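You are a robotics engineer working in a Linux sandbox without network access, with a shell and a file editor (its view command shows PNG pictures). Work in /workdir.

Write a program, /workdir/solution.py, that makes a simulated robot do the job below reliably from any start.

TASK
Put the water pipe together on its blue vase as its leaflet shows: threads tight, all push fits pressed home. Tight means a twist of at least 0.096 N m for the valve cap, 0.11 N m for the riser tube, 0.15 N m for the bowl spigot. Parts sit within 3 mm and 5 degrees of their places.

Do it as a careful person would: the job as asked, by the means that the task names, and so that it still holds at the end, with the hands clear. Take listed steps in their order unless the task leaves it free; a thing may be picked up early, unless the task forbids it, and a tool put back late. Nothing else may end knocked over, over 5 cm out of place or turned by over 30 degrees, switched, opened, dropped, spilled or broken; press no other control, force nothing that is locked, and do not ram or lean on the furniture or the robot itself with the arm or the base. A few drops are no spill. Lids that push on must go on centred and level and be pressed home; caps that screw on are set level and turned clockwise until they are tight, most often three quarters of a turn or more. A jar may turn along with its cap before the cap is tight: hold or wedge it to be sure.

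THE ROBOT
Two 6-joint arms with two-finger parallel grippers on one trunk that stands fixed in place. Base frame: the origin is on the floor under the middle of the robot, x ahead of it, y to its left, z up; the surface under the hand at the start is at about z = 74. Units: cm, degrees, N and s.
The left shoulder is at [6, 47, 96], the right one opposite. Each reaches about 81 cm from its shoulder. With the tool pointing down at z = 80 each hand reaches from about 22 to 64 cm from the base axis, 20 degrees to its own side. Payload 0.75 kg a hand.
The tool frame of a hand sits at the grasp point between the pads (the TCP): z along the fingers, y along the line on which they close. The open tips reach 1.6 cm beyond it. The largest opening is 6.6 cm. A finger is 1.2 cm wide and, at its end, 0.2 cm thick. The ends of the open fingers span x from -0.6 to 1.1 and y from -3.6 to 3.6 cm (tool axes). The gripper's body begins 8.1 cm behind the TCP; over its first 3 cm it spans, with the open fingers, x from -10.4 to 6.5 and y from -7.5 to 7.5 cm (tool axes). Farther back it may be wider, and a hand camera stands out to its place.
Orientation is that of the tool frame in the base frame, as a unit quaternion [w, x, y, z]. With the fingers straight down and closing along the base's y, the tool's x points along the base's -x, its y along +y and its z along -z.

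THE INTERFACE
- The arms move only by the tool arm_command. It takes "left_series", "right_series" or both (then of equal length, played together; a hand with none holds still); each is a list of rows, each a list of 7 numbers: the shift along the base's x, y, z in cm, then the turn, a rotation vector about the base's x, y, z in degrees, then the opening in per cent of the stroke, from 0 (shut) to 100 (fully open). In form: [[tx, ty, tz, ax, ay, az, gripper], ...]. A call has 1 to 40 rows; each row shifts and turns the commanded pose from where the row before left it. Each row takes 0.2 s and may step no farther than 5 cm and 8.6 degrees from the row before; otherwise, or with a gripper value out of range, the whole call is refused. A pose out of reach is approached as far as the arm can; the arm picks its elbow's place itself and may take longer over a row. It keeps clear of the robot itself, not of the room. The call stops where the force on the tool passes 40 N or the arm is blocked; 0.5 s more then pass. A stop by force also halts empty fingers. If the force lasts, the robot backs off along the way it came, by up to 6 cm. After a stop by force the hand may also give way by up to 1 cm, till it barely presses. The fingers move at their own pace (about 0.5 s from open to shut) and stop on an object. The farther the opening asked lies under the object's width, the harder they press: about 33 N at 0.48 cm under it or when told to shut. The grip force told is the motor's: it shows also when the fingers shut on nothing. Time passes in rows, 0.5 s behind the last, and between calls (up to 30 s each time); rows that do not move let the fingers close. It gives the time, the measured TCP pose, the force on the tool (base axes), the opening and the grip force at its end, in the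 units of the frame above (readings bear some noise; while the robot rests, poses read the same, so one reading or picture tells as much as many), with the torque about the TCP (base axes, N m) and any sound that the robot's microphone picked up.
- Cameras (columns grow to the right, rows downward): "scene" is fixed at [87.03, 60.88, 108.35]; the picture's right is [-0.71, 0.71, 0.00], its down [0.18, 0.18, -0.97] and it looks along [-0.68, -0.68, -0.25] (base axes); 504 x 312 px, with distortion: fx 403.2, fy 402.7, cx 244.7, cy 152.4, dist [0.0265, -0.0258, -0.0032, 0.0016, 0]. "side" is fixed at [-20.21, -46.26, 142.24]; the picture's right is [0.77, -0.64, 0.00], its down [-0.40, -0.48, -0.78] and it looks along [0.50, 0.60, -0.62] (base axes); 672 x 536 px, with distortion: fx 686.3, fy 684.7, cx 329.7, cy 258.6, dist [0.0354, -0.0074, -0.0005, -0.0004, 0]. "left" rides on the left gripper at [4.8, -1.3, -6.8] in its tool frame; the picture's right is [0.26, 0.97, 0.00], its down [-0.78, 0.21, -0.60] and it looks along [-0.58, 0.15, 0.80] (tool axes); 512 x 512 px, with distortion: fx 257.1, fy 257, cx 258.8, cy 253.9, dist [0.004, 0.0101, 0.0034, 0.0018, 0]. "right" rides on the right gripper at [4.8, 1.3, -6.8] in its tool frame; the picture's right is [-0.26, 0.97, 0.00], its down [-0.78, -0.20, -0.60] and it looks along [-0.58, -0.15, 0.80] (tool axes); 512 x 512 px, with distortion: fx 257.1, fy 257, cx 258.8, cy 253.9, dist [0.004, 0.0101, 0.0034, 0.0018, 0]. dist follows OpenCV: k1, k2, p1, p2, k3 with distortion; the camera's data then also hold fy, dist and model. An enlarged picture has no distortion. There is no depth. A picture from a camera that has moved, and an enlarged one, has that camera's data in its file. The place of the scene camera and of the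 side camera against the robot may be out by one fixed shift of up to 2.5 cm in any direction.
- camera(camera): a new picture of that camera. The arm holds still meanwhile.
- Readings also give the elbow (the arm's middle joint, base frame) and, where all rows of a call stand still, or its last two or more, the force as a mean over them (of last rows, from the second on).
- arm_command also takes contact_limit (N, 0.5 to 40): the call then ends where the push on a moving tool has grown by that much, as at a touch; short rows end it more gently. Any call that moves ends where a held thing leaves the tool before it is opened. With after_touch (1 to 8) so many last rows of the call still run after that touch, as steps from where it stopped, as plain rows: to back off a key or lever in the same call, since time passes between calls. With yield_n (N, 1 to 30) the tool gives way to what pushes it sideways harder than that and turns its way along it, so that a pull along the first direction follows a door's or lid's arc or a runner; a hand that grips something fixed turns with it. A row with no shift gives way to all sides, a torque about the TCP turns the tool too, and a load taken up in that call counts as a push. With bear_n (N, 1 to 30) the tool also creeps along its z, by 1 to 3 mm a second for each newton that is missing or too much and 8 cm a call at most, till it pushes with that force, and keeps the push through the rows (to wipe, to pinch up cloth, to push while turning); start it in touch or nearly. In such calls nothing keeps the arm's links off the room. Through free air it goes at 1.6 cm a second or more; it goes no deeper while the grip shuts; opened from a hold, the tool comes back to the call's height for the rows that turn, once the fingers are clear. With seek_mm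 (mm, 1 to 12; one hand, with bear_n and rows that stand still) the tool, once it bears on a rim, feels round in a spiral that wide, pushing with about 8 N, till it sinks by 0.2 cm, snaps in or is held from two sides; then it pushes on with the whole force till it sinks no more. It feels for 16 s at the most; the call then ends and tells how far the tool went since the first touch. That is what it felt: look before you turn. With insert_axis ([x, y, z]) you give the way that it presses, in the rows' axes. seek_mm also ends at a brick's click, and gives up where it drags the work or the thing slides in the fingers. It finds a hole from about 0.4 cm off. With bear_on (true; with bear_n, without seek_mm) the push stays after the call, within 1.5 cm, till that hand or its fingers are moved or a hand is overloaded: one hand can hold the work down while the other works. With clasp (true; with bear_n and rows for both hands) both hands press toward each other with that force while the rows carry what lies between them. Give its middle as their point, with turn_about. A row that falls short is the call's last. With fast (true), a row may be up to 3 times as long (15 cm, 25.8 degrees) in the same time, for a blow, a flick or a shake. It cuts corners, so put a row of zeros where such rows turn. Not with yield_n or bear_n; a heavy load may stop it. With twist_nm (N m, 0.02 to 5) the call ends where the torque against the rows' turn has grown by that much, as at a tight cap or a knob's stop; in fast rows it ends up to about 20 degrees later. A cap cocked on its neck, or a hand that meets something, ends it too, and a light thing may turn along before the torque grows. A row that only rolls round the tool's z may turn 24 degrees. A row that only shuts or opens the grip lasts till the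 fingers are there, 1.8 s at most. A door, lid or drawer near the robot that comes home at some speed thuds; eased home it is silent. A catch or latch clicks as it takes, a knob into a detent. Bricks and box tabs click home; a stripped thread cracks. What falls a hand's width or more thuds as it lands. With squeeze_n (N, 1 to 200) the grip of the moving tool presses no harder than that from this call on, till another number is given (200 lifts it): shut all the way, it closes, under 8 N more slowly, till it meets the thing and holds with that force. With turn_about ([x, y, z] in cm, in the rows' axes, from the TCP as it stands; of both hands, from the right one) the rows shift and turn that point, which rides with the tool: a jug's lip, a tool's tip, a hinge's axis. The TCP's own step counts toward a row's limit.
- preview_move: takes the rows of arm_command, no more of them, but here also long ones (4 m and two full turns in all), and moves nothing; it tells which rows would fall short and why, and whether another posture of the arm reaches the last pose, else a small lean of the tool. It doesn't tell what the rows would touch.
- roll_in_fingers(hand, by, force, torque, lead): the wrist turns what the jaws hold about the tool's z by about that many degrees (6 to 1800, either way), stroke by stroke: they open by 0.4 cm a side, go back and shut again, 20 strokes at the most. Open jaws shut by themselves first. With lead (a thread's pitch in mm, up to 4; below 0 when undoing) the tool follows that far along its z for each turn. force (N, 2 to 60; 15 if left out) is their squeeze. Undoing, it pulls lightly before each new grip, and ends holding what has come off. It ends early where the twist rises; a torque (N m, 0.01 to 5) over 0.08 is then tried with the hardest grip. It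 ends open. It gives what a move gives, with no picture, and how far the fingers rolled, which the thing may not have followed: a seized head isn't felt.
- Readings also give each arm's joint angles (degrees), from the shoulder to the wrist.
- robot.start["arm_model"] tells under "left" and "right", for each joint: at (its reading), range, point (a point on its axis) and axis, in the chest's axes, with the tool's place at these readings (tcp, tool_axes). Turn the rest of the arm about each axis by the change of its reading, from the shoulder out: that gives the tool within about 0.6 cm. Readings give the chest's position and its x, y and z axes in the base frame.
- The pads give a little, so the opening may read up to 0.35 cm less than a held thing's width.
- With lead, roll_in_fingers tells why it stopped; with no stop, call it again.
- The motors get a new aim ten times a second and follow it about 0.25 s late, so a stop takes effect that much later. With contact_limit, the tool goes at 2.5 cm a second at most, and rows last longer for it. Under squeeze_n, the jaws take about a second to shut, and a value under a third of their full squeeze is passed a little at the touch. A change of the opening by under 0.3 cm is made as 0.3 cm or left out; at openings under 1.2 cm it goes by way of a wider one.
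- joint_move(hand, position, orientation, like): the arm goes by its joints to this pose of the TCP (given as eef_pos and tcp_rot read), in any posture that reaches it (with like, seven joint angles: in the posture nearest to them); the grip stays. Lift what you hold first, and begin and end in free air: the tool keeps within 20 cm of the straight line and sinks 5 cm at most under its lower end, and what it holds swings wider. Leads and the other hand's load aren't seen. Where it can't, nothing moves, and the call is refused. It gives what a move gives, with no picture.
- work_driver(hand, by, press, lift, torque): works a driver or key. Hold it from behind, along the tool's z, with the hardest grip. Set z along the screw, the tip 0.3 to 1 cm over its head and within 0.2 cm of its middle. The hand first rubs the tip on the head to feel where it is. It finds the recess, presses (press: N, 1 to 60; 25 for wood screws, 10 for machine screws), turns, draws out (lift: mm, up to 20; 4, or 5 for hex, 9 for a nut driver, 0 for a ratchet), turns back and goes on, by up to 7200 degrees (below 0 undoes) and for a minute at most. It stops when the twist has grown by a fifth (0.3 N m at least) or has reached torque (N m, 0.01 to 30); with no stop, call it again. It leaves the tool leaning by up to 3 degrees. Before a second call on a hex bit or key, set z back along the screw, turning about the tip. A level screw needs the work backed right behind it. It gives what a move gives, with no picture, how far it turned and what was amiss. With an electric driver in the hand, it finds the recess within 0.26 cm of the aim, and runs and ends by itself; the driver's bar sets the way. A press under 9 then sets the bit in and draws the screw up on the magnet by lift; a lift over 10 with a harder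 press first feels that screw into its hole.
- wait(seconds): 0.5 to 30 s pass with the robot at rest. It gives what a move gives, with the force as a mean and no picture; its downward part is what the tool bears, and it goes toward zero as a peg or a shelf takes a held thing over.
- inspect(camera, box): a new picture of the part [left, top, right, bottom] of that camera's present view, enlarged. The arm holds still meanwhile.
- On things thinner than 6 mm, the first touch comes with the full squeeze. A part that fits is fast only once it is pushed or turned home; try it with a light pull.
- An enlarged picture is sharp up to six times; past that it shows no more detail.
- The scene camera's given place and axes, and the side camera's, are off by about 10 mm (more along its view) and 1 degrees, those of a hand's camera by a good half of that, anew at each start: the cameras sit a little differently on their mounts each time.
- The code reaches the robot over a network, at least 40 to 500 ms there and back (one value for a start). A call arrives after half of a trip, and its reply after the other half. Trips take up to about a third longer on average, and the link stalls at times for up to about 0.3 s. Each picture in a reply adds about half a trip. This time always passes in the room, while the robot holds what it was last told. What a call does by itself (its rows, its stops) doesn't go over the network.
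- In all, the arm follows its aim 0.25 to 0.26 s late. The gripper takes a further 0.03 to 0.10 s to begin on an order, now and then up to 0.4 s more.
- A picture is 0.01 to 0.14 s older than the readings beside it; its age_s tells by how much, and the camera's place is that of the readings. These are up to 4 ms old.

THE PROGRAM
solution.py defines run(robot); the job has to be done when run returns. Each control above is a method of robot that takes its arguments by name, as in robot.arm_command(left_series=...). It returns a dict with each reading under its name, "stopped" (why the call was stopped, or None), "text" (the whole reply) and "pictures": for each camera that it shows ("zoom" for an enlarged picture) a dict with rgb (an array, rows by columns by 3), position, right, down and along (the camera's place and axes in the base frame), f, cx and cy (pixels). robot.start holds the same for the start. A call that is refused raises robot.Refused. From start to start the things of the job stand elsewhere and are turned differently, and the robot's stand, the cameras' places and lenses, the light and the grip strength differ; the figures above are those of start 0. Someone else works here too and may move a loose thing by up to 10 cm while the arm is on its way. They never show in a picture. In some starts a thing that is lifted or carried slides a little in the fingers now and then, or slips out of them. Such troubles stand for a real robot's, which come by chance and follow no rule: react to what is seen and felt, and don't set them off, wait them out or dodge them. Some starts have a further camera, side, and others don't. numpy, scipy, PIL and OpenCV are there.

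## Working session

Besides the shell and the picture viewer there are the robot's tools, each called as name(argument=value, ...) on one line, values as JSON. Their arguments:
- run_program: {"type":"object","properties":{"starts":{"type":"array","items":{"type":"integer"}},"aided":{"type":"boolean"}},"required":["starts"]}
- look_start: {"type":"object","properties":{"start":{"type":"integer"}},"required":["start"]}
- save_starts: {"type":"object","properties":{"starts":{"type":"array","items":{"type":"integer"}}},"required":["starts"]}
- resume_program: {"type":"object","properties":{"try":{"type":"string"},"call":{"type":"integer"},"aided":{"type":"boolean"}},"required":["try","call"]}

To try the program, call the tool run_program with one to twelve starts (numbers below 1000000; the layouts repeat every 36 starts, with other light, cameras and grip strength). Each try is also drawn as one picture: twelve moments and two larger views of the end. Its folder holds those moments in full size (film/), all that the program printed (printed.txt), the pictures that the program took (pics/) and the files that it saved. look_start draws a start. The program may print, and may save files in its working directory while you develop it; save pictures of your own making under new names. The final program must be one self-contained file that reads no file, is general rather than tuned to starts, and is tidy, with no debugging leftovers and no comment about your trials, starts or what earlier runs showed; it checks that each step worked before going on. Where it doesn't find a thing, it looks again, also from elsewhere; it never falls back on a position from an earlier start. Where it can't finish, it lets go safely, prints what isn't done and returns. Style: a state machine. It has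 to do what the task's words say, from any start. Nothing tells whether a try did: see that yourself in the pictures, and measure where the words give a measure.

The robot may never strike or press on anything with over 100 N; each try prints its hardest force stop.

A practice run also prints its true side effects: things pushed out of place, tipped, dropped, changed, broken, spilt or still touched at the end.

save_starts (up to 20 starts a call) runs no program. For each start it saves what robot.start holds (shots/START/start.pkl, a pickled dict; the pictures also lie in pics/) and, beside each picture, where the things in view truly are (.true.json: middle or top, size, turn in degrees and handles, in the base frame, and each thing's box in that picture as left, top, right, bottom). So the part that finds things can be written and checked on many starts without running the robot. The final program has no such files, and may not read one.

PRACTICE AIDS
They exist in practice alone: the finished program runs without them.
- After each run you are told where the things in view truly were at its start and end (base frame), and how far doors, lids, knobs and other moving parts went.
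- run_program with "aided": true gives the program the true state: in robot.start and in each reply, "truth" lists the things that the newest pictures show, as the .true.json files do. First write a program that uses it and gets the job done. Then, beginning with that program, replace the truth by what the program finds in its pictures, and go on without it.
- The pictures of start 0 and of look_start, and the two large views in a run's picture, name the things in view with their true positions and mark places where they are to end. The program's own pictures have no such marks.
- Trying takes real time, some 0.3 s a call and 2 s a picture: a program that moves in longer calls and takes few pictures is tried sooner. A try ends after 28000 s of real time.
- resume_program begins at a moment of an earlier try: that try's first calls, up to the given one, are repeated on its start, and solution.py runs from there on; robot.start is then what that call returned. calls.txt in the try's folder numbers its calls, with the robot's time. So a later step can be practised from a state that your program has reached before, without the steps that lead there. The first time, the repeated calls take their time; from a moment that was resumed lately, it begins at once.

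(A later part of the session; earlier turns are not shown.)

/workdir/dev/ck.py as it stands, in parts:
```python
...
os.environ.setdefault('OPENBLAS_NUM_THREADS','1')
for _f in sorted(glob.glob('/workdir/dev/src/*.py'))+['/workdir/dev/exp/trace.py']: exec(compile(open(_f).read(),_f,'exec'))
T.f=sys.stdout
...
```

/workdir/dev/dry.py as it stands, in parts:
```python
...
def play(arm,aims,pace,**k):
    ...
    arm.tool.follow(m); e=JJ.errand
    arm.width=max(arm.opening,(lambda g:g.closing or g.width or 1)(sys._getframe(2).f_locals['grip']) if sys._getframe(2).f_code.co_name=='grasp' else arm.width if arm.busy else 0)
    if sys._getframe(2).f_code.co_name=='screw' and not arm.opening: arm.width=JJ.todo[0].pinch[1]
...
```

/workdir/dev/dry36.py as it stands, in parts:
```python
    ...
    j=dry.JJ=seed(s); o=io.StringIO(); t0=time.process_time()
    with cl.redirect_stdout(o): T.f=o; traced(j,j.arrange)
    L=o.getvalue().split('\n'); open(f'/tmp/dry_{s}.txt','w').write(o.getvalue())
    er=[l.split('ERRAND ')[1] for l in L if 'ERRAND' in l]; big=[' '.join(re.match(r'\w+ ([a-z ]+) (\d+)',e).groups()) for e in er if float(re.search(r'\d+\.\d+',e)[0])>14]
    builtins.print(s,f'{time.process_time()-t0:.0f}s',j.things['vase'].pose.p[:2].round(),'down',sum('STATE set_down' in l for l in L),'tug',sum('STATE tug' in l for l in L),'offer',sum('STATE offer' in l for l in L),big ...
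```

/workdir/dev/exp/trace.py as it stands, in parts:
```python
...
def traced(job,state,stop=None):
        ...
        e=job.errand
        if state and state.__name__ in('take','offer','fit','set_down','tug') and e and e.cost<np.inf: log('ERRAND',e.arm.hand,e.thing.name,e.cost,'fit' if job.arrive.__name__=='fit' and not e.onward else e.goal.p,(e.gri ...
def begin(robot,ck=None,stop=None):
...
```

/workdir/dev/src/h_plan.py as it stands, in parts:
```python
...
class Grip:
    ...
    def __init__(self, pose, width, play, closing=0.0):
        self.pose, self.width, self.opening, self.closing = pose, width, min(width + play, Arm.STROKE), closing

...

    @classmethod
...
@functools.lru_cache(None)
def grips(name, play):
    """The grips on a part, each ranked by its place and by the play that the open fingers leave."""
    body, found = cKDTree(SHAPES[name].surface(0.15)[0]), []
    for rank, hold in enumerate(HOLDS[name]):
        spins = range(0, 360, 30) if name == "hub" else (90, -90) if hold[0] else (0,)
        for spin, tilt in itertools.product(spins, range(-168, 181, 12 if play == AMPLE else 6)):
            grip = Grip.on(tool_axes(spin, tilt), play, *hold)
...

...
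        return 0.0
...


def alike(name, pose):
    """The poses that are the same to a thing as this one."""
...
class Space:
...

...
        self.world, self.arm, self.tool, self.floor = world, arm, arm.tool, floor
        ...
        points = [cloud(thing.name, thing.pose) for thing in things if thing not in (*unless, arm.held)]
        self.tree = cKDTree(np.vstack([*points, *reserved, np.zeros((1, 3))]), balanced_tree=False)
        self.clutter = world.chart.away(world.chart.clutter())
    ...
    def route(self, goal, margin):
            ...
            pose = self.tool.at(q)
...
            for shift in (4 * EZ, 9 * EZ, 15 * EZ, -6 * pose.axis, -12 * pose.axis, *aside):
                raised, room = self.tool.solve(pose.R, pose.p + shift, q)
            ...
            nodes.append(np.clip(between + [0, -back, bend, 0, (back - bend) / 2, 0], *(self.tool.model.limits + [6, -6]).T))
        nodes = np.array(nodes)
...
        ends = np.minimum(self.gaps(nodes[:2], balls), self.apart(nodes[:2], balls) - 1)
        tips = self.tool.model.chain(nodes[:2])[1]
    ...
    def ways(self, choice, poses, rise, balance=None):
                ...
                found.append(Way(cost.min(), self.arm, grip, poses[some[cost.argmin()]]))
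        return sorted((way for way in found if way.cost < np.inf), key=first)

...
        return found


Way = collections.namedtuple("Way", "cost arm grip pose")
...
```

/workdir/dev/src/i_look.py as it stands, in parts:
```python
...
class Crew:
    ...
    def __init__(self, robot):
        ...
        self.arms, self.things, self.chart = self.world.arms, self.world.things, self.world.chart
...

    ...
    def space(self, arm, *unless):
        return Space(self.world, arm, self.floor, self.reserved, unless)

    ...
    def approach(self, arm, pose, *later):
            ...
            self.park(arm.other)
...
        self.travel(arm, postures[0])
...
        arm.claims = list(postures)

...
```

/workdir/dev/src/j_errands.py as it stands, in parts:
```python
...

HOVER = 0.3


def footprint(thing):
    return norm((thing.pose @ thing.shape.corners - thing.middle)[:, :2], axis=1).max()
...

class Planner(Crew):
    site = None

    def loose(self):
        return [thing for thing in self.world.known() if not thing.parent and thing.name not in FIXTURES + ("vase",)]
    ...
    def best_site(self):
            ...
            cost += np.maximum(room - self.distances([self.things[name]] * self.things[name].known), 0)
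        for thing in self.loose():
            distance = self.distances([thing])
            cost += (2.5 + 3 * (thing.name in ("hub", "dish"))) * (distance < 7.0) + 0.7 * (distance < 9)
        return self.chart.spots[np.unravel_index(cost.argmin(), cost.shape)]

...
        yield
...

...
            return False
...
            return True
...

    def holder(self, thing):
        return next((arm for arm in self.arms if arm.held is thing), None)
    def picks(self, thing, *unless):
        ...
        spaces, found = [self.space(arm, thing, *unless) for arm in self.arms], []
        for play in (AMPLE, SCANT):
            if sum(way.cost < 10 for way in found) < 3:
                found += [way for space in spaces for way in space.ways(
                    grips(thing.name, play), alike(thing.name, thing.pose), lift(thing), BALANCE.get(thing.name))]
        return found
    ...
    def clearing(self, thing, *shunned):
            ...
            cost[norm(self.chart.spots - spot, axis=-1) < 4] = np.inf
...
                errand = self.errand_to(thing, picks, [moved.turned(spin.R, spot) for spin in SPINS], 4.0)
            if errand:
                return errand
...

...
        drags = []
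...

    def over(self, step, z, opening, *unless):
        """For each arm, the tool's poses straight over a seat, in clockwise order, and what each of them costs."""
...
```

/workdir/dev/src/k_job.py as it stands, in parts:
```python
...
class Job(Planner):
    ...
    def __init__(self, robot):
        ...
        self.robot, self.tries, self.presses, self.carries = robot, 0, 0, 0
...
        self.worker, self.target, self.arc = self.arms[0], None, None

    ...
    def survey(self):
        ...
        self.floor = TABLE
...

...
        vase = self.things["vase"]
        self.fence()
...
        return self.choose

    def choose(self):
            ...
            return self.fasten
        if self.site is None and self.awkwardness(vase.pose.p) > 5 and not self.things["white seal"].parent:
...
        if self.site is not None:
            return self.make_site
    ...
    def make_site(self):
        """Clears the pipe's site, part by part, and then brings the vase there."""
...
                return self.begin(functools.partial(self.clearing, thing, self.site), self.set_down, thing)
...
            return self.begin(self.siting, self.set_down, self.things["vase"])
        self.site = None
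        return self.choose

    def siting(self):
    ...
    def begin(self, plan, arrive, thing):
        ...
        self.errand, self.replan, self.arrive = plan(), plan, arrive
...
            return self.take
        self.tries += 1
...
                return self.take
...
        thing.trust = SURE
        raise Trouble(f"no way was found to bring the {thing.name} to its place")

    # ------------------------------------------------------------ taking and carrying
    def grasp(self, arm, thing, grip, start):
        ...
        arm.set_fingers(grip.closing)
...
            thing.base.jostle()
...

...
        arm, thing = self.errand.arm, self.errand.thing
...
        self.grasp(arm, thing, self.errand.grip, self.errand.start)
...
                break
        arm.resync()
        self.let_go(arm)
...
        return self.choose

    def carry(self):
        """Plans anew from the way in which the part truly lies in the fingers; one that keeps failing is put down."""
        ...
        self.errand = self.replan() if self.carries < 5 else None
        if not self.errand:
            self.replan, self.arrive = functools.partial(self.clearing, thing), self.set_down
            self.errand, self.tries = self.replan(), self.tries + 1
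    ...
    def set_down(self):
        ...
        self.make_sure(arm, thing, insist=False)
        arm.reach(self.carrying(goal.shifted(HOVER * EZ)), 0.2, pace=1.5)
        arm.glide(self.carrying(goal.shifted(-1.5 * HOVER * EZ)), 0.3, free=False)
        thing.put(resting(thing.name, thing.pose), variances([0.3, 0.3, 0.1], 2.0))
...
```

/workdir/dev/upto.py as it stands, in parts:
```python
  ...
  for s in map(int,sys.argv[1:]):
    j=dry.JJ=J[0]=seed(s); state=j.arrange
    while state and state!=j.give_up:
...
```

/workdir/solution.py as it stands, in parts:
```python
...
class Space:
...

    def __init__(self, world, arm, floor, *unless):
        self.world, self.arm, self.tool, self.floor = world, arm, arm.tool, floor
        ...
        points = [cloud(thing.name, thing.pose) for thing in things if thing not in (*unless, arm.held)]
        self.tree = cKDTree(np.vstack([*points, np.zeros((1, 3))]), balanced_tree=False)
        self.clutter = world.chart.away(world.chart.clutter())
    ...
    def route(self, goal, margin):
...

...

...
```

```bash
cd /workdir/dev; cp -r src /tmp/src_bak1; python3 - <<'E'
from ed import sub
# grips: no shallow variety; a range of widths that count as a hold
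sub('h','''def grips(name, play, shallow=False):
    """The grips on a part, each ranked by its place and by the play that the open fingers leave.

    Shallow grips, with the very tips and in finer steps, are for parts that can barely be reached.
    """
''','''def grips(name, play):
    """The grips on a part, each ranked by its place and by the play that the open fingers leave."""
''')
sub('h','range(-168, 181, 4 if shallow else 12)','range(-168, 181, 12 if play == AMPLE else 6)')
sub('h','''            grip.pose = backed(grip.pose, 0.22 * (shallow and not grip.low))
''','')
sub('h','''        self.pose, self.width, self.opening, self.closing = pose, width, min(width + play, Arm.STROKE), closing
''','''        self.pose, self.width, self.opening, self.closing = pose, width, min(width + play, Arm.STROKE), closing

    def holds(self, width):
        """Whether fingers that came to rest this far apart have the part as planned."""
        return abs(width - (self.closing or self.width - 0.15)) < 0.5 if self.width else width > 0.3
''')
sub('h','''def alike(name, pose):''','''def bite(points, normals, tool):
    """How squarely (1 at best) the two pads would meet a surface if the fingers closed at this pose."""
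    x, y, z = (tool.inv @ points).T
    between = (abs(x - PINCH[0]) < 0.5) & (abs(z - TIP + 0.55) < 0.5) & (abs(y) < Arm.STROKE / 2)
    if between.sum() < 6:
        return 0.0
    y, facing = y[between], normals[between] @ tool.R[:, 1]
    return min(facing[y > y.max() - 0.15].max(), -facing[y < y.min() + 0.15].min())


def alike(name, pose):''')
sub('h','''    def __init__(self, world, arm, floor, *unless):''','''    def __init__(self, world, arm, floor, reserved, unless):''')
sub('h','''np.vstack([*points, np.zeros((1, 3))]), balanced''','''np.vstack([*points, *reserved, np.zeros((1, 3))]), balanced''')
sub('h','''            aside = random.uniform([-0.4, -0.4, 1], [0.4, 0.4, 1], (8, 3)) * random.uniform(3, 20, (8, 1))
''','''            aside = random.uniform([-9, -9, 0], [9, 9, 22], (8 if margin > 1.9 else 24, 3))
''')
sub('h','''        nodes = np.array(nodes)
        ends =''','''        nodes = np.array(nodes)
        nodes = nodes[np.r_[True, True, self.gaps(nodes[2:], balls) > 0]]
        ends =''')
sub('h','''        return sorted((way for way in found if way.cost < np.inf), key=first)

''','''        return sorted((way for way in found if way.cost < np.inf), key=first)

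    def nips(self, thing):
        """The ways to get any bit of a part between the fingertips, if only well enough to drag it."""
        spots = [(x, 0, z) for x, z, *_ in HOLDS[thing.name]] + [z * EZ for z in np.arange(0.7, thing.shape.height, 1.4)]
        slants, found = list(itertools.product(range(-60, 61, 10), range(0, 70, 6), range(-30, 31, 15))), []
        for spot in np.maximum(thing.pose @ np.array(spots), [-np.inf, -np.inf, TABLE + 0.65]):
            axes = (tool_axes(heading(spot - self.tool.model.shoulder) + aside, tilt, roll) for aside, tilt, roll in slants)
            tools = [Pose(R, spot - R @ (PINCH + 0.1 * EZ)) for R in axes]
            for opening in (2.8, 4.4, Arm.STROKE):
                costs = self.rate(tools, opening, 1.0)
                for i in np.argsort(costs)[:min(60, np.isfinite(costs).sum())]:
                    grip = Grip(thing.pose.inv @ tools[i], 0.0, opening)
                    square = bite(*thing.shape.surface(0.15), grip.pose)
                    if square > 0.65:
                        found.append(Way(costs[i] + 15 * (1 - square) + 4 * abs(tools[i].R[2, 1]), self.arm, grip, thing.pose))
        return found

''')
sub('i','''        self.floor, self.todo = TABLE + 15, list(STEPS)''','''        self.floor, self.todo, self.reserved = TABLE + 15, list(STEPS), []''')
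sub('i','Space(self.world, arm, self.floor, *unless)','Space(self.world, arm, self.floor, self.reserved, unless)')
sub('i','''        self.travel(arm, postures[0])
        arm.claims''','''        arm.failures.append(later[-1])
        self.travel(arm, postures[0])
        arm.failures.pop()
        arm.claims''')
sub('j','''class Planner(Crew):
''','''class Planner(Crew):
    site = None

''')
sub('j','''    def holder(self, thing):''','''    @contextlib.contextmanager
    def foreseeing(self, thing):
        """Has the room count as taken that the pipe will fill and overhang by the time that a part is due."""
        site = self.things["vase"].pose.p if self.site is None else self.site
        stage = [step.name for step in STEPS].index(thing.name)
        column = peg(6.0, (0, 11 + 1.4 * stage)) if stage > 1 else SHAPES["vase"]
        self.reserved = [site + column.surface(0.7)[0]]
        yield
        self.reserved = []

    def hemmed(self, thing):
        """Whether a part lies on the pipe's site, or will be hard to get at once the pipe stands there."""
        distance = self.chart.read(self.distances([thing]), self.site[None])[0]
        if distance > 25 or thing.name == "ball":
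            return False
        if distance < 6.9 and norm(self.site - self.things["vase"].pose.p) > 2:
            return True
        now = min(map(price, self.picks(thing, *self.loose())), default=np.inf)
        with self.foreseeing(thing):
            return all(way.cost > now + 6 for way in self.picks(thing, self.things["vase"], *self.loose()) or [Way(np.inf, *[None] * 3)])

    def holder(self, thing):''')
sub('j','''            return all(way.cost > now + 6 for way in self.picks(thing, self.things["vase"], *self.loose()) or [Way(np.inf, *[None] * 3)])
''','''            return min(map(price, self.picks(thing, self.things["vase"], *self.loose())), default=np.inf) > now + 6
''')
sub('j','''        for play, shallow in ((AMPLE, False), (SCANT, False), (SCANT, True)):
            if sum(shallow or way.cost < 10 for way in found) < 3:
                found += [way for space in spaces for way in space.ways(
                    grips(thing.name, play, shallow), alike''','''        for play in (AMPLE, SCANT):
            if sum(way.cost < 10 for way in found) < 3:
                found += [way for space in spaces for way in space.ways(
                    grips(thing.name, play), alike''')
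sub('j','''        return self.errand_to(thing, self.picks(thing), [self.seat(step) @ spin for spin in SPINS], step.mouth + 2)
''','''        with self.foreseeing(thing):
            picks = self.picks(thing)
        return self.errand_to(thing, picks or self.picks(thing), [self.seat(step) @ spin for spin in SPINS], step.mouth + 2)
''')
sub('j','''            moved = rest.shifted((spot - rest @ thing.pivot) * [1, 1, 0])
            errand = self.errand_to(thing, picks, [moved.turned(spin.R, spot) for spin in SPINS], 4.0)
''','''            moved = rest.shifted((spot - rest @ thing.pivot) * [1, 1, 0] + HOVER * EZ)
            with self.foreseeing(thing):
                errand = self.errand_to(thing, picks, [moved.turned(spin.R, spot) for spin in SPINS], 4.0)
''')
sub('j','''def footprint(thing):''','''HOVER = 0.3


def footprint(thing):''')
sub('j','''    def over(self, step''','''    def tugging(self, thing):
        """The errand that drags a part over the table, nearer to an arm and away from the rack, or None."""
        body, others = cloud(thing.name, thing.pose)[::3], self.space(self.arms[0], thing).tree
        shade = np.maximum(12 - self.distances([self.things["rack"], self.things["vase"]]), 0)
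        shade += 2 * np.maximum(self.spans(self.chart.spots)[0] - 62, 0) + 3 * np.maximum(1 - self.free_table(), 0)
        drags = []
        for azimuth, length in itertools.product(range(0, 360, 15), (5, 9, 13)):
            shift = length * level(azimuth)
            gaps = np.array([others.query(body + share * shift)[0].min() for share in np.linspace(0, 1, length + 1)])
            if gaps[1:].min() > min(gaps[0] - 0.1, 0.5):
                drags.append((self.chart.read(shade, body + shift).mean() + 2 / (gaps[2:].min() + 0.3) + length / 5, shift))
        errands, drags = [], sorted(drags, key=first)[:15]
        for arm in self.arms * bool(drags):
            space = self.space(arm, thing)
            for nip in sorted(self.space(arm).nips(thing), key=first)[:20]:
                tools = [(nip.pose @ nip.grip.pose).shifted(share * shift + HOVER * EZ) for _, shift in drags for share in (0.3, 0.6, 1)]
                costs = space.rate(tools, 2.0, 1.0).reshape(-1, 3).max(1) / 2 + list(map(first, drags))
                errands.append(Errand(thing, nip, Way(costs.min(), arm, nip.grip, nip.pose.shifted(drags[costs.argmin()][1]))))
        return min((errand for errand in errands if errand.cost < np.inf), key=price, default=None)

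    def over(self, step''')
sub('k','''        self.site, self.errand, self.replan, self.arrive = None, None, None, None
''','''        self.errand, self.replan, self.arrive, self.unchecked = None, None, None, []
''')
sub('k','''        if self.site is None and self.awkwardness(vase.pose.p) > 5 and not self.things["white seal"].parent:
            self.site = self.best_site()
''','''        if self.site is None and self.awkwardness(vase.pose.p) > 5 and not self.things["white seal"].parent:
            self.site, self.unchecked = self.best_site(), self.loose()
''')
sub('k','''        for thing in self.loose():
            if self.chart.read(self.distances([thing]), self.site[None])[0] < 6.9:
                return self.begin(functools.partial(self.clearing, thing, self.site), self.set_down, thing)
        return self.begin(self.siting, self.set_down, self.things["vase"])
''','''        while self.unchecked:
            thing = self.unchecked[0]
            if self.hemmed(thing):
                return self.begin(functools.partial(self.clearing, thing, self.site), self.set_down, thing)
            self.unchecked.pop(0)
        if norm(self.site - self.things["vase"].pose.p) > 2:
            return self.begin(self.siting, self.set_down, self.things["vase"])
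        self.site = None
        return self.choose
''')
sub('k','''        self.fence()
        return self.choose
''','''        return self.arrange

    def arrange(self):
        """Settles where the pipe is to stand."""
        vase = self.things["vase"]
        self.fence()
        self.site, self.unchecked = self.best_site() if self.awkwardness(vase.pose.p) > 5 else vase.pose.p, self.loose()
        return self.choose
''')
sub('k','''            self.errand, self.arrive, self.tries = self.easing(thing), self.set_down, self.tries + 1
            if not self.errand or self.tries >= self.TRIES:
                thing.trust = SURE
                raise Trouble(f"no way was found to bring the {thing.name} to its place")
            self.replan = functools.partial(self.clearing, self.errand.thing, thing.middle)
        return self.take
''','''XX''')
sub('k','''        if not self.errand:
XX''','''        if self.errand:
            return self.take
        self.tries += 1
        if self.tries < self.TRIES:
            self.errand = self.easing(thing)
            if self.errand:
                self.replan, self.arrive = functools.partial(self.clearing, self.errand.thing, thing.middle), self.set_down
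                return self.take
            self.errand = self.tugging(thing)
            if self.errand:
                return self.tug
        thing.trust = SURE
        raise Trouble(f"no way was found to bring the {thing.name} to its place")
''')
sub('k','''        if abs(arm.width - (grip.closing or grip.width - 0.15)) > 0.5:''','''        if not grip.holds(arm.width):''')
sub('k','''    def carry(self):''','''    def tug(self):
        """Drags a part that cannot be taken where it lies, and looks for it anew."""
        arm, thing = self.errand.arm, self.errand.thing
        shift = self.errand.goal.p - self.errand.start.p
        self.grasp(arm, thing, self.errand.grip, self.errand.start)
        start = arm.tool.pose
        thing.put(thing.pose.shifted(shift), variances(1.0, 10.0))
        thing.trust, arm.claims = SURE, []
        for pose in (start.shifted(2 * HOVER * EZ), start.shifted(shift + 2 * HOVER * EZ), start.shifted(shift)):
            if arm.glide(pose, 0.6, free=False):
                break
        arm.resync()
        self.let_go(arm)
        arm.glide(arm.tool.pose.shifted(3 * EZ), 1.5)
        self.find_again(thing)
        return self.choose

    def carry(self):''')
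sub('k','''self.carrying(goal.shifted(0.6 * EZ))''','''self.carrying(goal.shifted(HOVER * EZ))''')
sub('k','''goal.shifted(-0.15 * EZ)''','''goal.shifted(-1.5 * HOVER * EZ)''')
sub('./dry36.py','traced(j,j.choose)','traced(j,j.arrange)')
sub('./upto.py','state=j.choose','state=j.arrange')
sub('./dry36.py',"'offer',sum(","'tug',sum('STATE tug' in l for l in L),'offer',sum(")
sub('./dry.py','g.closing or g.width)','g.closing or g.width or 1)')
sub('exp/trace.py',"in('take','offer','fit','set_down')","in('take','offer','fit','set_down','tug')")
E
cat > d36 <<'E'
#!/bin/bash
# d36 [starts]: dry runs, two at a time
cd /workdir/dev; echo ${@:-$(seq 0 35)} | xargs -n 3 -P 2 python3 dry36.py > /tmp/a.txt 2>&1; sort -n /tmp/a.txt | cut -c1-230
E
./d36 0 2 3 10 14 16 17 18 20 26 27 29 30 33
```

```text
0 36s [ 34. -15.] down 3 tug 0 offer 1 ['hose spigot 16', 'collar 14'] []
2 37s [42. 17.] down 0 tug 0 offer 1 [] []
3 54s [ 47. -21.] down 1 tug 0 offer 1 [] [("In 'choose': no way was found to bring the riser to its place.", 5), ('Not done: riser, collar, bead, dish, bowl spigot, orange seal, head, l', 1)]
10 42s [ 39. -11.] down 2 tug 1 offer 0 ['hub 19', 'riser 16'] []
14 43s [33. -6.] down 3 tug 0 offer 1 [] []
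16 30s [ 39. -11.] down 4 tug 0 offer 0 ['collar 17'] []
17 33s [33. 12.] down 2 tug 1 offer 0 ['hose spigot 14'] []
18 29s [32. 14.] down 2 tug 0 offer 1 [] []
20 64s [ 44. -16.] down 1 tug 1 offer 2 [] []
26 37s [ 37. -11.] down 2 tug 0 offer 1 ['valve cap 16'] []
27 45s [37. 14.] down 2 tug 0 offer 0 [] [("In 'choose': no way was found to bring the hub to its place.", 5), ('Not done: hub, ball, black seal, valve cap, hose spigot, riser, collar', 1)]
29 27s [40. 16.] down 4 tug 0 offer 0 ['hub 17', 'riser 17'] []
30 46s [30. -6.] down 2 tug 0 offer 1 [] []
33 31s [ 41. -12.] down 1 tug 0 offer 0 ['hub 16', 'collar 14'] []
```

```bash
cd /workdir/dev; (python3 upto.py 3 >/dev/null & python3 upto.py 27 >/dev/null; wait); ls ../runs/036_start3/*.pkl ../runs/*_start27/*.pkl 2>/dev/null| tail -4; python3 - <<'E'
from upto import *
js=[get(3),get(27)]
f=sorted(glob.glob('../runs/036_start3/ck*choose.pkl'))[-1]; j=job_of(f[8:]); j.reserved=[]; js.append(j)
for j in js:
    th=j.newest; print(th.name,th.pose.p,th.pose.axis,j.things['leaflet'].pose.p,j.things['rack'].pose.p,[a.tool.base.local@a.model.shoulder for a in j.arms])
    for arm in j.arms:
        sp=j.space(arm)
        for p in [(x,0,z) for x,z,*_ in HOLDS[th.name]]+[(0,0,z) for z in np.arange(.7,th.shape.height,1.4)]:
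            spot=th.pose@np.array(p); spot[2]=max(spot[2],TABLE+.65)
            c=list(itertools.product(range(-60,61,10),range(0,80,6),range(-90,91,15)))
            h=heading(spot-arm.model.shoulder)
            tools=[Pose(R,spot-R@(PINCH+[0,0,.1])) for R in (tool_axes(h+a,t,r) for a,t,r in c)]
            best=[]
            for o in (2.8,4.4,6.6):
                k=sp.rate(tools,o,1)
                best+=[(round(float(bite(*th.shape.surface(.15),th.pose.inv@tools[i])),2),round(float(k[i]),1),o,c[i]) for i in np.flatnonzero(np.isfinite(k))]
            if best: print('  ',arm.hand,np.round(p,1),len(best),sorted(best)[-3:])
E
python3 mont.py /tmp/t.png 2 660 ../shots/3/pics/*scene.png ../shots/27/pics/*scene.png ../shots/3/pics/*side.png ../shots/27/pics/*side.png 2>&1 | tail -1
```

```text
../runs/036_start3/ck_0658_choose.pkl
../runs/036_start3/ck_0658_recover.pkl
../runs/036_start3/ck_0701_finish.pkl
../runs/036_start3/ck_0701_give_up.pkl
riser [60.95 -2.59 75.66] [ 0.99 -0.   -0.16] [ 80.  -17.5  74. ] [48.5  0.5 74. ] [array([ 6.02, 47.  , 96.01]), array([  6.02, -47.  ,  96.01])]
   right [0.  0.  0.4] 2 [(0.39, 21.0, 2.8, (30, 48, -15)), (0.86, 10.5, 4.4, (30, 48, -30))]
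   right [0.  0.  0.7] 3 [(0.39, 21.3, 4.4, (30, 48, -15)), (0.51, 12.7, 4.4, (30, 48, -30)), (0.74, 17.1, 2.8, (30, 48, -45))]
hub [71.51 11.43 76.6 ] [-0.53 -0.85  0.  ] [80.  -7.5 74. ] [48.5 10.5 74. ] [array([ 6.  , 46.99, 96.  ]), array([  6.  , -47.01,  96.  ])]
   left [0.  0.  0.7] 2 [(0.44, 10.7, 6.6, (-10, 54, -30)), (0.46, 10.8, 6.6, (-10, 60, -30))]
riser [63.83 -6.54 75.55] [ 0.37  0.91 -0.15] [ 82.8 -11.   74. ] [48.73  0.47 73.88] [array([ 6.16, 46.92, 95.48]), array([  5.81, -47.18,  96.06])]
   right [0. 0. 1.] 1 [(0.99, 18.7, 4.4, (20, 42, -30))]
   right [0.  0.  0.4] 8 [(0.99, 8.0, 4.4, (20, 42, -30)), (1.0, 7.0, 6.6, (20, 42, -15)), (1.0, 7.2, 4.4, (20, 42, -15))]
   right [0.  0.  0.7] 8 [(0.99, 10.4, 4.4, (20, 42, -30)), (1.0, 8.3, 6.6, (20, 42, -15)), (1.0, 8.4, 4.4, (20, 42, -15))]
```

```bash
cd /workdir/dev; python3 - <<'E'
from ed import sub
sub('j','''        errands, drags = [], sorted(drags, key=first)[:15]
''','')
sub('j','''        drags = []
''','''        drags, errands = [], []
''')
sub('h','range(0, 70, 6), range(-30, 31, 15))), []','range(0, 65, 4), range(-90, 91, 15))), []')
sub('h','range(-60, 61, 10), range(0, 65','range(-56, 57, 8), range(0, 65')
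sub('h','''            axes = (tool_axes(heading(spot - self.tool.model.shoulder) + aside, tilt, roll) for aside, tilt, roll in slants)
            tools = [Pose(R, spot - R @ (PINCH + 0.1 * EZ)) for R in axes]
''','''            tools = [Pose(R, spot - R @ (PINCH + 0.1 * EZ)) for R in axes]
''')
sub('h','''        slants, found = list(itertools.product(range(-56, 57, 8), range(0, 65, 4), range(-90, 91, 15))), []
''','''        ahead, found = heading(thing.middle - self.tool.model.shoulder), []
        axes = [tool_axes(ahead + aside, tilt, roll) for aside in range(-56, 57, 8)
                for tilt in (0, 12, 24, *range(34, 63, 4)) for roll in range(-90, 91, 15)]
''')
E
./d36 3 27 20; cat > memlog <<'E'
#!/bin/bash
# logs the memory of the running programs once a minute
while true; do echo "$(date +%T) $(free -m | awk '/Mem/{print $3}') $(ps -eo rss,cmd --sort=-rss | grep -i python | grep -v grep | head -13 | awk '{printf "%d ",$1/1024}')"; sleep 60; done > /tmp/mem.txt
E
chmod +x memlog; (setsid nohup ./memlog >/dev/null 2>&1 &); ./from.sh; df -h /workdir | tail -1; du -sh ../runs
```

```text
3 56s [ 47. -21.] down 2 tug 1 offer 3 ['riser 38', 'riser 22'] []
20 64s [ 44. -16.] down 1 tug 1 offer 2 [] []
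27 36s [37. 14.] down 2 tug 1 offer 2 ['hub 38', 'hub 14', 'hose spigot 16'] []
2776 ../solution.py
/dev/vda        252G  4.6G   77G   6% /
2.8G	../runs
```

run_program(starts=[27,3,20,10,17,0,14,28], aided=true)

```text
start 27: the program ran to its end; ended at 1020 s after 527 calls; force stops 0; side effects: none; picture: runs/037_start27/film.png
truly, at the start (base frame, cm): water pipe vase middle [52.3, -8.3, 79.2], turned -92.0 degrees; valve ball middle [48.5, 10.5, 76.8], turned -90.0 degrees; brass collar middle [30.8, -16.6, 75.3], turned -73.0 degrees; green stem bead middle [29.2, -24.6, 75.5], turned -94.0 degrees; coal dish middle [57.1, -28.3, 74.8], turned -6.0 degrees; coal lid middle [45.0, -21.4, 75.6], turned -81.0 degrees; large white seal middle [63.6, 22.9, 75.2], turned 74.0 degrees; water pipe hub middle [68.3, 6.3, 76.6], turned -32.0 degrees; valve cap middle [42.2, -13.4, 75.0], turned 113.0 degrees; small black seal middle [50.7, 22.8, 74.9], turned -79.0 degrees; hose spigot middle [50.3, 4.4, 75.7], turned -41.0 degrees; riser tube middle [39.5, 3.6, 75.0], turned -165.0 degrees; bowl spigot middle [33.4, 16.3, 75.4], turned -169.0 degrees; orange bowl seal middle [37.2, -23.0, 75.0], turned -131.0 degrees; clay pipe head middle [39.5, -30.3, 76.6], turned -10.0 degrees; dome stud middle [33.1, 36.6, 76.8], turned -90.0 degrees
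truly, at the end (base frame, cm): water pipe vase middle [33.8, -14.2, 79.2], turned -57.0 degrees; valve ball middle [48.5, 10.5, 76.8], turned -90.0 degrees; brass collar middle [32.5, 3.8, 75.3], turned -132.0 degrees; green stem bead middle [29.2, -24.6, 75.5], turned -94.0 degrees; coal dish middle [57.1, -28.3, 74.8], turned -6.0 degrees; coal lid middle [45.0, -21.4, 75.6], turned -81.0 degrees; large white seal middle [33.8, -14.2, 84.2], turned -8.0 degrees; water pipe hub middle [68.3, 6.3, 76.6], turned -32.0 degrees; valve cap middle [42.2, -13.4, 75.0], turned 113.0 degrees; small black seal middle [50.7, 22.8, 74.9], turned -79.0 degrees; hose spigot middle [50.3, 4.4, 75.7], turned -41.0 degrees; riser tube middle [39.5, 3.6, 75.0], turned -165.0 degrees; bowl spigot middle [33.4, 16.3, 75.4], turned -169.0 degrees; orange bowl seal middle [37.2, -23.0, 75.0], turned -131.0 degrees; clay pipe head middle [39.5, -30.3, 76.6], turned -10.0 degrees; dome stud middle [33.1, 44.2, 76.8], turned -90.0 degrees

start 3: the program ran to its end; ended at 427 s after 250 calls; force stops 0; side effects: none; picture: runs/037_start3/film.png
truly, at the start (base frame, cm): water pipe vase middle [49.0, -22.2, 79.2], turned -85.0 degrees; valve ball middle [48.5, 0.5, 76.8], turned -90.0 degrees; brass collar middle [33.7, -32.4, 75.3], turned 166.0 degrees; green stem bead middle [66.3, -18.2, 75.5], turned 12.0 degrees; coal dish middle [61.1, -38.5, 74.8], turned -59.0 degrees; coal lid middle [35.6, -24.5, 75.6], turned -172.0 degrees; large white seal middle [41.8, -2.1, 75.2], turned -93.0 degrees; water pipe hub middle [35.7, 11.6, 76.6], turned -138.0 degrees; valve cap middle [59.7, -20.6, 75.0], turned 174.0 degrees; small black seal middle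 [31.6, -4.7, 74.9], turned 83.0 degrees; hose spigot middle [42.9, -10.9, 74.9], turned 71.0 degrees; riser tube middle [65.1, -2.6, 75.0], turned 95.0 degrees; bowl spigot middle [58.4, 7.9, 75.4], turned 144.0 degrees; orange bowl seal middle [35.4, -41.6, 75.0], turned -179.0 degrees; clay pipe head middle [46.3, -36.0, 76.6], turned 164.0 degrees; dome stud middle [33.1, 26.6, 76.8], turned -90.0 degrees
truly, at the end (base frame, cm): water pipe vase middle [49.0, -22.2, 79.2], turned -85.0 degrees; valve ball middle [36.8, -7.1, 74.6], turned -135.0 degrees; brass collar middle [33.7, -32.4, 75.3], turned 166.0 degrees; green stem bead middle [33.1, 4.0, 75.5], turned 12.0 degrees; coal dish middle [61.1, -38.5, 74.8], turned -59.0 degrees; coal lid middle [35.6, -24.5, 75.6], turned -172.0 degrees; large white seal middle [38.8, -1.1, 75.2], turned -144.0 degrees; water pipe hub middle [35.7, 11.6, 76.6], turned -138.0 degrees; valve cap middle [40.5, -31.0, 75.0], turned -171.0 degrees; small black seal middle [31.6, -4.7, 74.9], turned 83.0 degrees; hose spigot middle [42.9, -10.9, 74.9], turned 71.0 degrees; riser tube middle [65.1, -2.6, 75.0], turned 95.0 degrees; bowl spigot middle [42.0, 13.8, 75.4], turned 114.0 degrees; orange bowl seal middle [35.4, -41.6, 75.0], turned -179.0 degrees; clay pipe head middle [46.3, -36.0, 76.6], turned 164.0 degrees; dome stud middle [33.1, 38.0, 76.8], turned -90.0 degrees

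start 20: the program ran to its end; ended at 3831 s after 1877 calls; force stops 1, the hardest at 40 N; side effects: none; picture: runs/037_start20/film.png
truly, at the start (base frame, cm): water pipe vase middle [49.7, -6.1, 79.2], turned -11.0 degrees; valve ball middle [43.5, 10.5, 76.8], turned -90.0 degrees; brass collar middle [31.7, 1.9, 75.3], turned -73.0 degrees; green stem bead middle [38.4, -6.0, 75.5], turned 3.0 degrees; coal dish middle [58.1, -21.5, 74.8], turned -86.0 degrees; coal lid middle [32.7, -27.6, 75.6], turned -144.0 degrees; large white seal middle [55.8, 23.7, 75.2], turned 9.0 degrees; water pipe hub middle [56.5, 12.9, 76.6], turned 49.0 degrees; valve cap middle [34.9, 17.1, 75.0], turned -69.0 degrees; small black seal middle [30.9, 11.6, 74.9], turned 101.0 degrees; hose spigot middle [37.3, 23.4, 74.9], turned -110.0 degrees; riser tube middle [28.5, 19.5, 75.0], turned 21.0 degrees; bowl spigot middle [49.2, 16.8, 75.2], turned -88.0 degrees; orange bowl seal middle [35.6, -12.2, 75.0], turned 23.0 degrees; clay pipe head middle [41.3, -33.5, 76.6], turned 2.0 degrees; dome stud middle [32.9, 36.6, 76.8], turned -90.0 degrees
truly, at the end (base frame, cm): water pipe vase middle [43.1, -17.2, 79.2], turned -104.0 degrees; valve ball middle [45.1, -20.7, 88.2], turned 41.0 degrees; brass collar middle [43.1, -17.2, 90.5], turned -61.0 degrees; green stem bead middle [43.0, -17.2, 93.3], turned -7.0 degrees; coal dish middle [43.0, -17.1, 95.6], turned -115.0 degrees; coal lid middle [43.1, -17.2, 103.4], turned -87.0 degrees; large white seal middle [43.1, -17.2, 84.2], turned 0.0 degrees; water pipe hub middle [43.1, -17.2, 83.0], turned 119.0 degrees; valve cap middle [45.1, -20.7, 88.6], turned -91.0 degrees; small black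 seal middle [41.1, -13.6, 88.9], turned 86.0 degrees; hose spigot middle [41.1, -13.6, 90.6], turned 117.0 degrees; riser tube middle [43.1, -17.2, 91.8], turned 51.0 degrees; bowl spigot middle [43.1, -17.2, 96.5], turned -152.0 degrees; orange bowl seal middle [43.1, -17.2, 97.4], turned 160.0 degrees; clay pipe head middle [43.1, -17.2, 99.8], turned 50.0 degrees; dome stud middle [32.9, 40.4, 76.8], turned -90.0 degrees

start 10: the program ran to its end; ended at 2950 s after 1456 calls; force stops 0; side effects: none; picture: runs/037_start10/film.png
truly, at the start (base frame, cm): water pipe vase middle [54.3, 3.1, 79.2], turned 90.0 degrees; valve ball middle [53.5, 20.5, 76.8], turned -90.0 degrees; brass collar middle [38.8, 19.1, 75.3], turned 109.0 degrees; green stem bead middle [44.1, 7.9, 75.5], turned 15.0 degrees; coal dish middle [68.1, -16.3, 74.8], turned 110.0 degrees; coal lid middle [41.6, -14.3, 75.6], turned 101.0 degrees; large white seal middle [46.7, 32.6, 75.2], turned 170.0 degrees; water pipe hub middle [66.4, 4.6, 76.6], turned 152.0 degrees; valve cap middle [43.2, 25.4, 75.0], turned 108.0 degrees; small black seal middle [43.0, 13.7, 74.9], turned -38.0 degrees; hose spigot middle [36.4, -22.3, 74.9], turned -63.0 degrees; riser tube middle [61.3, 24.8, 75.0], turned 115.0 degrees; bowl spigot middle [33.8, -1.6, 75.4], turned 132.0 degrees; orange bowl seal middle [49.1, -9.0, 75.0], turned 96.0 degrees; clay pipe head middle [47.2, -25.0, 76.6], turned 33.0 degrees; dome stud middle [38.1, 46.6, 76.8], turned -90.0 degrees
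truly, at the end (base frame, cm): water pipe vase middle [42.5, 17.7, 79.2], turned 26.0 degrees; valve ball middle [44.7, 21.1, 88.2], turned 63.0 degrees; brass collar middle [42.4, 17.7, 90.5], turned 137.0 degrees; green stem bead middle [42.5, 17.7, 93.3], turned -5.0 degrees; coal dish middle [42.5, 17.7, 95.6], turned -145.0 degrees; coal lid middle [42.6, 17.7, 103.4], turned 108.0 degrees; large white seal middle [42.5, 17.7, 84.1], turned 41.0 degrees; water pipe hub middle [42.5, 17.7, 83.0], turned -123.0 degrees; valve cap middle [44.7, 21.1, 88.6], turned -98.0 degrees; small black seal middle [40.2, 14.3, 88.9], turned -25.0 degrees; hose spigot middle [40.2, 14.3, 90.6], turned -123.0 degrees; riser tube middle [42.5, 17.7, 91.8], turned 152.0 degrees; bowl spigot middle [42.5, 17.7, 96.5], turned 82.0 degrees; orange bowl seal middle [42.5, 17.7, 97.4], turned 119.0 degrees; clay pipe head middle [42.5, 17.7, 99.8], turned 87.0 degrees; dome stud middle [38.1, 46.6, 76.8], turned -90.0 degrees

start 17: the program ran to its end; ended at 3693 s after 1697 calls; force stops 0; side effects: none; picture: runs/037_start17/film.png
truly, at the start (base frame, cm): water pipe vase middle [45.7, -2.1, 79.2], turned -95.0 degrees; valve ball middle [43.5, 15.5, 76.8], turned -90.0 degrees; brass collar middle [34.0, -8.0, 75.3], turned 43.0 degrees; green stem bead middle [26.5, -14.7, 75.5], turned -100.0 degrees; coal dish middle [52.4, -18.5, 74.8], turned -4.0 degrees; coal lid middle [30.5, -22.9, 75.6], turned 180.0 degrees; large white seal middle [38.4, 29.0, 75.2], turned 176.0 degrees; water pipe hub middle [57.1, 15.9, 76.6], turned 179.0 degrees; valve cap middle [61.2, -1.4, 75.0], turned 83.0 degrees; small black seal middle [26.7, 6.3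, 74.9], turned 98.0 degrees; hose spigot middle [60.6, 5.2, 74.9], turned 108.0 degrees; riser tube middle [36.5, 21.6, 75.0], turned -82.0 degrees; bowl spigot middle [37.9, -14.8, 75.4], turned -86.0 degrees; orange bowl seal middle [47.3, -31.5, 75.0], turned 128.0 degrees; clay pipe head middle [39.5, -24.5, 76.6], turned -43.0 degrees; dome stud middle [32.9, 41.6, 76.8], turned -90.0 degrees
truly, at the end (base frame, cm): water pipe vase middle [31.9, 13.4, 79.2], turned 139.0 degrees; valve ball middle [33.7, 17.1, 88.2], turned -73.0 degrees; brass collar middle [31.8, 13.4, 90.5], turned 2.0 degrees; green stem bead middle [31.9, 13.4, 93.3], turned 163.0 degrees; coal dish middle [31.9, 13.5, 95.6], turned 15.0 degrees; coal lid middle [32.0, 13.5, 103.4], turned 88.0 degrees; large white seal middle [31.9, 13.4, 84.1], turned 37.0 degrees; water pipe hub middle [31.9, 13.4, 83.0], turned -118.0 degrees; valve cap middle [33.8, 17.1, 88.6], turned -60.0 degrees; small black seal middle [30.0, 9.8, 88.9], turned 87.0 degrees; hose spigot middle [30.0, 9.8, 90.6], turned 92.0 degrees; riser tube middle [31.9, 13.4, 91.8], turned -180.0 degrees; bowl spigot middle [31.9, 13.4, 96.5], turned -22.0 degrees; orange bowl seal middle [31.9, 13.4, 97.4], turned -87.0 degrees; clay pipe head middle [31.9, 13.4, 99.8], turned -9.0 degrees; dome stud middle [28.1, 41.6, 76.8], turned -90.0 degrees

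start 0: the program ran to its end; ended at 478 s after 204 calls; force stops 0; side effects: none; picture: runs/037_start0/film.png
truly, at the start (base frame, cm): water pipe vase middle [49.4, 4.5, 79.2], turned 179.0 degrees; valve ball middle [38.5, 20.5, 76.8], turned -90.0 degrees; brass collar middle [50.8, 15.8, 75.3], turned -3.0 degrees; green stem bead middle [22.6, -15.4, 75.5], turned 27.0 degrees; coal dish middle [48.0, -20.4, 74.8], turned -86.0 degrees; coal lid middle [27.4, -26.0, 75.6], turned 111.0 degrees; large white seal middle [23.0, 21.6, 75.2], turned 116.0 degrees; water pipe hub middle [34.6, 3.4, 76.6], turned 83.0 degrees; valve cap middle [25.0, 13.7, 75.0], turned 55.0 degrees; small black seal middle [53.9, 22.8, 74.9], turned -12.0 degrees; hose spigot middle [26.8, 2.8, 74.9], turned 163.0 degrees; riser tube middle [46.7, 30.1, 75.0], turned 163.0 degrees; bowl spigot middle [35.3, -6.7, 75.4], turned -5.0 degrees; orange bowl seal middle [28.2, -7.3, 75.0], turned 17.0 degrees; clay pipe head middle [30.3, -16.6, 76.6], turned -99.0 degrees; water pipe leaflet middle [68.0, 2.5, 87.3], turned -93.0 degrees
truly, at the end (base frame, cm): water pipe vase middle [49.4, 4.5, 79.2], turned 179.0 degrees; valve ball middle [38.5, 20.5, 76.8], turned -90.0 degrees; brass collar middle [50.8, 15.8, 75.3], turned -3.0 degrees; green stem bead middle [23.3, -2.6, 75.5], turned 28.0 degrees; coal dish middle [49.6, -20.3, 74.8], turned -87.0 degrees; coal lid middle [27.4, -26.0, 75.6], turned 111.0 degrees; large white seal middle [23.0, 21.6, 75.2], turned 116.0 degrees; water pipe hub middle [34.6, 3.4, 76.6], turned 83.0 degrees; valve cap middle [25.0, 13.7, 75.0], turned 55.0 degrees; small black seal middle [53.9, 22.8, 74.9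], turned -12.0 degrees; hose spigot middle [26.8, 2.8, 74.9], turned 163.0 degrees; riser tube middle [46.7, 30.1, 75.0], turned 163.0 degrees; bowl spigot middle [35.3, -6.7, 75.4], turned -5.0 degrees; orange bowl seal middle [28.2, -7.3, 75.0], turned 17.0 degrees; clay pipe head middle [41.9, -20.0, 76.6], turned -82.0 degrees; dome stud middle [27.9, 46.6, 76.8], turned -90.0 degrees

start 14: the program ran to its end; ended at 1884 s after 1017 calls; force stops 4, the hardest at 53 N; side effects: none; picture: runs/037_start14/film.png
truly, at the start (base frame, cm): water pipe vase middle [41.0, -2.2, 79.2], turned -91.0 degrees; valve ball middle [38.5, 15.5, 76.8], turned -90.0 degrees; brass collar middle [21.4, -4.7, 75.3], turned 87.0 degrees; green stem bead middle [24.5, -27.3, 75.5], turned 17.0 degrees; coal dish middle [44.4, -21.5, 74.8], turned -94.0 degrees; coal lid middle [54.7, -5.7, 75.6], turned -130.0 degrees; large white seal middle [32.3, -16.0, 75.2], turned -53.0 degrees; water pipe hub middle [50.9, 20.7, 76.6], turned 44.0 degrees; valve cap middle [33.0, 27.8, 75.0], turned -21.0 degrees; small black seal middle [56.2, 7.4, 74.9], turned 79.0 degrees; hose spigot middle [30.3, -4.7, 74.9], turned -175.0 degrees; riser tube middle [41.2, 29.0, 75.0], turned 81.0 degrees; bowl spigot middle [51.4, 7.2, 75.4], turned 55.0 degrees; orange bowl seal middle [24.6, -18.2, 75.0], turned -38.0 degrees; clay pipe head middle [32.6, -25.0, 76.6], turned -38.0 degrees; oak cap rail middle [40.5, 34.9, 75.3], turned 0.0 degrees
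truly, at the end (base frame, cm): water pipe vase middle [34.5, -6.2, 80.2], turned -104.0 degrees; valve ball middle [38.4, -10.3, 88.2], turned -77.0 degrees; brass collar middle [29.4, 8.3, 75.3], turned 88.0 degrees; green stem bead middle [24.5, -27.3, 75.5], turned 17.0 degrees; coal dish middle [44.4, -21.5, 74.8], turned -94.0 degrees; coal lid middle [54.7, -5.7, 75.6], turned -130.0 degrees; large white seal middle [35.4, -6.6, 85.0], turned 148.0 degrees; water pipe hub middle [35.2, -6.5, 83.8], turned 123.0 degrees; valve cap middle [38.4, -10.3, 88.7], turned 170.0 degrees; small black seal middle [34.0, -3.6, 90.3], turned 36.0 degrees; hose spigot middle [29.5, -3.7, 74.9], turned 96.0 degrees; riser tube middle [41.2, 29.0, 75.0], turned 81.0 degrees; bowl spigot middle [51.4, 7.2, 75.4], turned 55.0 degrees; orange bowl seal middle [24.6, -18.2, 75.0], turned -38.0 degrees; clay pipe head middle [32.6, -25.0, 76.6], turned -38.0 degrees; dome stud middle [27.9, 45.4, 76.8], turned -90.0 degrees

start 28: the program ran to its end; ended at 493 s after 245 calls; force stops 0; side effects: none; picture: runs/037_start28/film.png
truly, at the start (base frame, cm): water pipe vase middle [40.5, 7.0, 79.2], turned -90.0 degrees; valve ball middle [38.5, 25.5, 76.8], turned -90.0 degrees; brass collar middle [51.3, 3.6, 75.3], turned 1.0 degrees; green stem bead middle [28.1, -5.5, 75.5], turned 31.0 degrees; coal dish middle [50.2, -9.0, 74.8], turned -115.0 degrees; coal lid middle [26.4, 2.7, 75.6], turned 174.0 degrees; large white seal middle [32.5, 21.1, 75.2], turned -124.0 degrees; water pipe hub middle [46.5, 25.5, 80.3], turned -90.0 degrees; valve cap middle [25.3, 22.8, 75.0], turned -54.0 degrees; small black seal middle [57.1, 27.8, 74.9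], turned -174.0 degrees; hose spigot middle [31.3, 13.3, 74.9], turned 38.0 degrees; riser tube middle [55.0, 13.5, 75.0], turned -11.0 degrees; bowl spigot middle [26.2, 29.2, 75.4], turned -26.0 degrees; orange bowl seal middle [36.6, -6.5, 75.0], turned -92.0 degrees; clay pipe head middle [29.5, -20.1, 76.6], turned -139.0 degrees; dome stud middle [27.9, 51.6, 76.8], turned -90.0 degrees
truly, at the end (base frame, cm): water pipe vase middle [40.5, 7.0, 79.2], turned -90.0 degrees; valve ball middle [38.5, 25.5, 76.8], turned -90.0 degrees; brass collar middle [51.3, 3.6, 75.3], turned 1.0 degrees; green stem bead middle [28.1, -5.5, 75.5], turned 31.0 degrees; coal dish middle [50.2, -9.0, 74.8], turned -115.0 degrees; coal lid middle [26.1, 1.2, 75.6], turned 57.0 degrees; large white seal middle [38.0, -15.1, 75.2], turned 145.0 degrees; water pipe hub middle [46.5, 25.5, 80.3], turned -90.0 degrees; valve cap middle [31.7, 26.1, 75.0], turned -38.0 degrees; small black seal middle [57.1, 27.8, 74.9], turned -174.0 degrees; hose spigot middle [31.3, 13.3, 74.9], turned 38.0 degrees; riser tube middle [55.0, 13.5, 75.0], turned -11.0 degrees; bowl spigot middle [26.2, 29.2, 75.4], turned -26.0 degrees; orange bowl seal middle [36.6, -6.5, 75.0], turned -92.0 degrees; clay pipe head middle [29.5, -20.1, 76.6], turned -139.0 degrees; dome stud middle [27.9, 51.6, 76.8], turned -90.0 degrees
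```

```bash
cd /workdir/dev; awk 'NR%12==0' /tmp/mem.txt | head -9; ./ov 037
```

```text
== 0: 202 STATE finish white seal 464s cpu 62 241M
141 In 'take': the head was not seen where it should be.
149 In 'take': the head was not seen where it should be.
156 In 'take': the head was not seen where it should be.
163 In 'take': the head was not seen where it should be.
171 In 'take': the head was not seen where it should be.
179 In 'take': the head was not seen where it should be.
187 In 'take': the head was not seen where it should be.
193 In 'take': the head was not seen where it should be.
200 In 'take': the head was not seen where it should be.
204 Not done: white seal, hub, ball, black seal, valve cap, hose spigot, riser, collar, bead, dish, bowl spigot, orange seal, head
== 10: 1454 STATE finish  2933s cpu 438 288M
482 In 'fit': the valve cap did not go in.
604 valve cap 0.27 N m.
954 riser 0.45 N m.
1292 bowl spigot 0.53 N m.
1372 The orange seal sits in its place, but a snap was missed.
1456 The water pipe is put together.
== 14: 1015 STATE finish hose spigot 1870s cpu 339 265M
188 In 'set_down': the right hand met something on its way.
201 In 'set_down': the right arm was stopped: stopped in row 4 (right hand): the held thing left the tool; the commanded pose is n
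217 In 'fit': the vase was not seen where it should be.
342 In 'swivel': the pipe was not seen where it should be.
378 In 'take': the left arm was stopped: stopped in row 6 (left hand): the force on the tool passed its limit at 40 N; the command
381 In 'fit': the left arm was stopped: stopped in row 5 (left hand): the force on the tool passed its limit at 40 N; the commande
382 In 'fit': the left arm was stopped: stopped in row 8 (left hand): the force on the tool passed its limit at 40 N; the commande
478 In 'fit': the valve cap did not go in.
498 In 'fit': the valve cap did not go in.
620 valve cap 0.36 N m.
657 In 'choose': no way was found to bring the hose spigot to its place.
703 In 'choose': the hose spigot was not found.
756 In 'choose': the hose spigot was not found.
814 In 'choose': the hose spigot was not found.
865 In 'choose': the hose spigot was not found.
919 In 'choose': the hose spigot was not found.
966 In 'choose': the hose spigot was not found.
1015 In 'choose': the hose spigot was not found.
1017 Not done: hose spigot, riser, collar, bead, dish, bowl spigot, orange seal, head, lid
== 17: 1695 STATE finish  3675s cpu 541 282M
390 In 'fit': the valve cap did not go in.
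411 In 'fit': the valve cap did not go in.
432 In 'fit': the valve cap did not go in.
452 In 'fit': the valve cap did not go in.
490 In 'fit': the valve cap did not go in.
610 valve cap 0.24 N m.
780 In 'tug': the hose spigot was not found.
1143 riser 0.27 N m.
1194 In 'take': the collar was not seen where it should be.
1360 In 'fit': the bowl spigot did not go in.
1514 bowl spigot 0.29 N m.
1601 The orange seal sits in its place, but a snap was missed.
1697 The water pipe is put together.
== 20: 1875 STATE finish  3814s cpu 697 287M
259 In 'choose': the white seal was not found.
313 In 'choose': the white seal was not found.
382 In 'choose': the white seal was not found.
444 In 'choose': the white seal was not found.
505 In 'choose': the white seal was not found.
586 In 'take': the white seal slipped out of the right hand.
598 In 'take': the white seal was not seen where it should be.
831 In 'take': the right arm was stopped: stopped in row 6 (right hand): the force on the tool passed its limit at 40 N; the comma
942 In 'fit': the valve cap did not go in.
964 In 'fit': the valve cap did not go in.
1083 valve cap 0.21 N m.
1198 In 'fit': the left hand met something on its way.
1418 riser 0.31 N m.
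1741 bowl spigot 0.44 N m.
1877 The water pipe is put together.
== 27: 525 STATE finish hub 1003s cpu 383 247M
248 In 'fit': the white seal did not go in.
291 In 'choose': no way was found to bring the hub to its place.
354 In 'choose': no way was found to bring the hub to its place.
410 In 'choose': no way was found to bring the hub to its place.
469 In 'choose': no way was found to bring the hub to its place.
525 In 'choose': no way was found to bring the hub to its place.
527 Not done: hub, ball, black seal, valve cap, hose spigot, riser, collar, bead, dish, bowl spigot, orange seal, head, lid
== 28: 243 STATE finish white seal 478s cpu 152 227M
243 In 'make_site': no way was found to bring the hose spigot to its place.
245 Not done: white seal, hub, ball, black seal, valve cap, hose spigot, riser, collar, bead, dish, bowl spigot, orange seal, head
== 3: 248 STATE finish white seal 413s cpu 94 225M
248 In 'make_site': no way was found to bring the riser to its place.
250 Not done: white seal, hub, ball, black seal, valve cap, hose spigot, riser, collar, bead, dish, bowl spigot, orange seal, headawk: fatal: cannot open file `/tmp/mem.txt' for reading: No such file or directory
```

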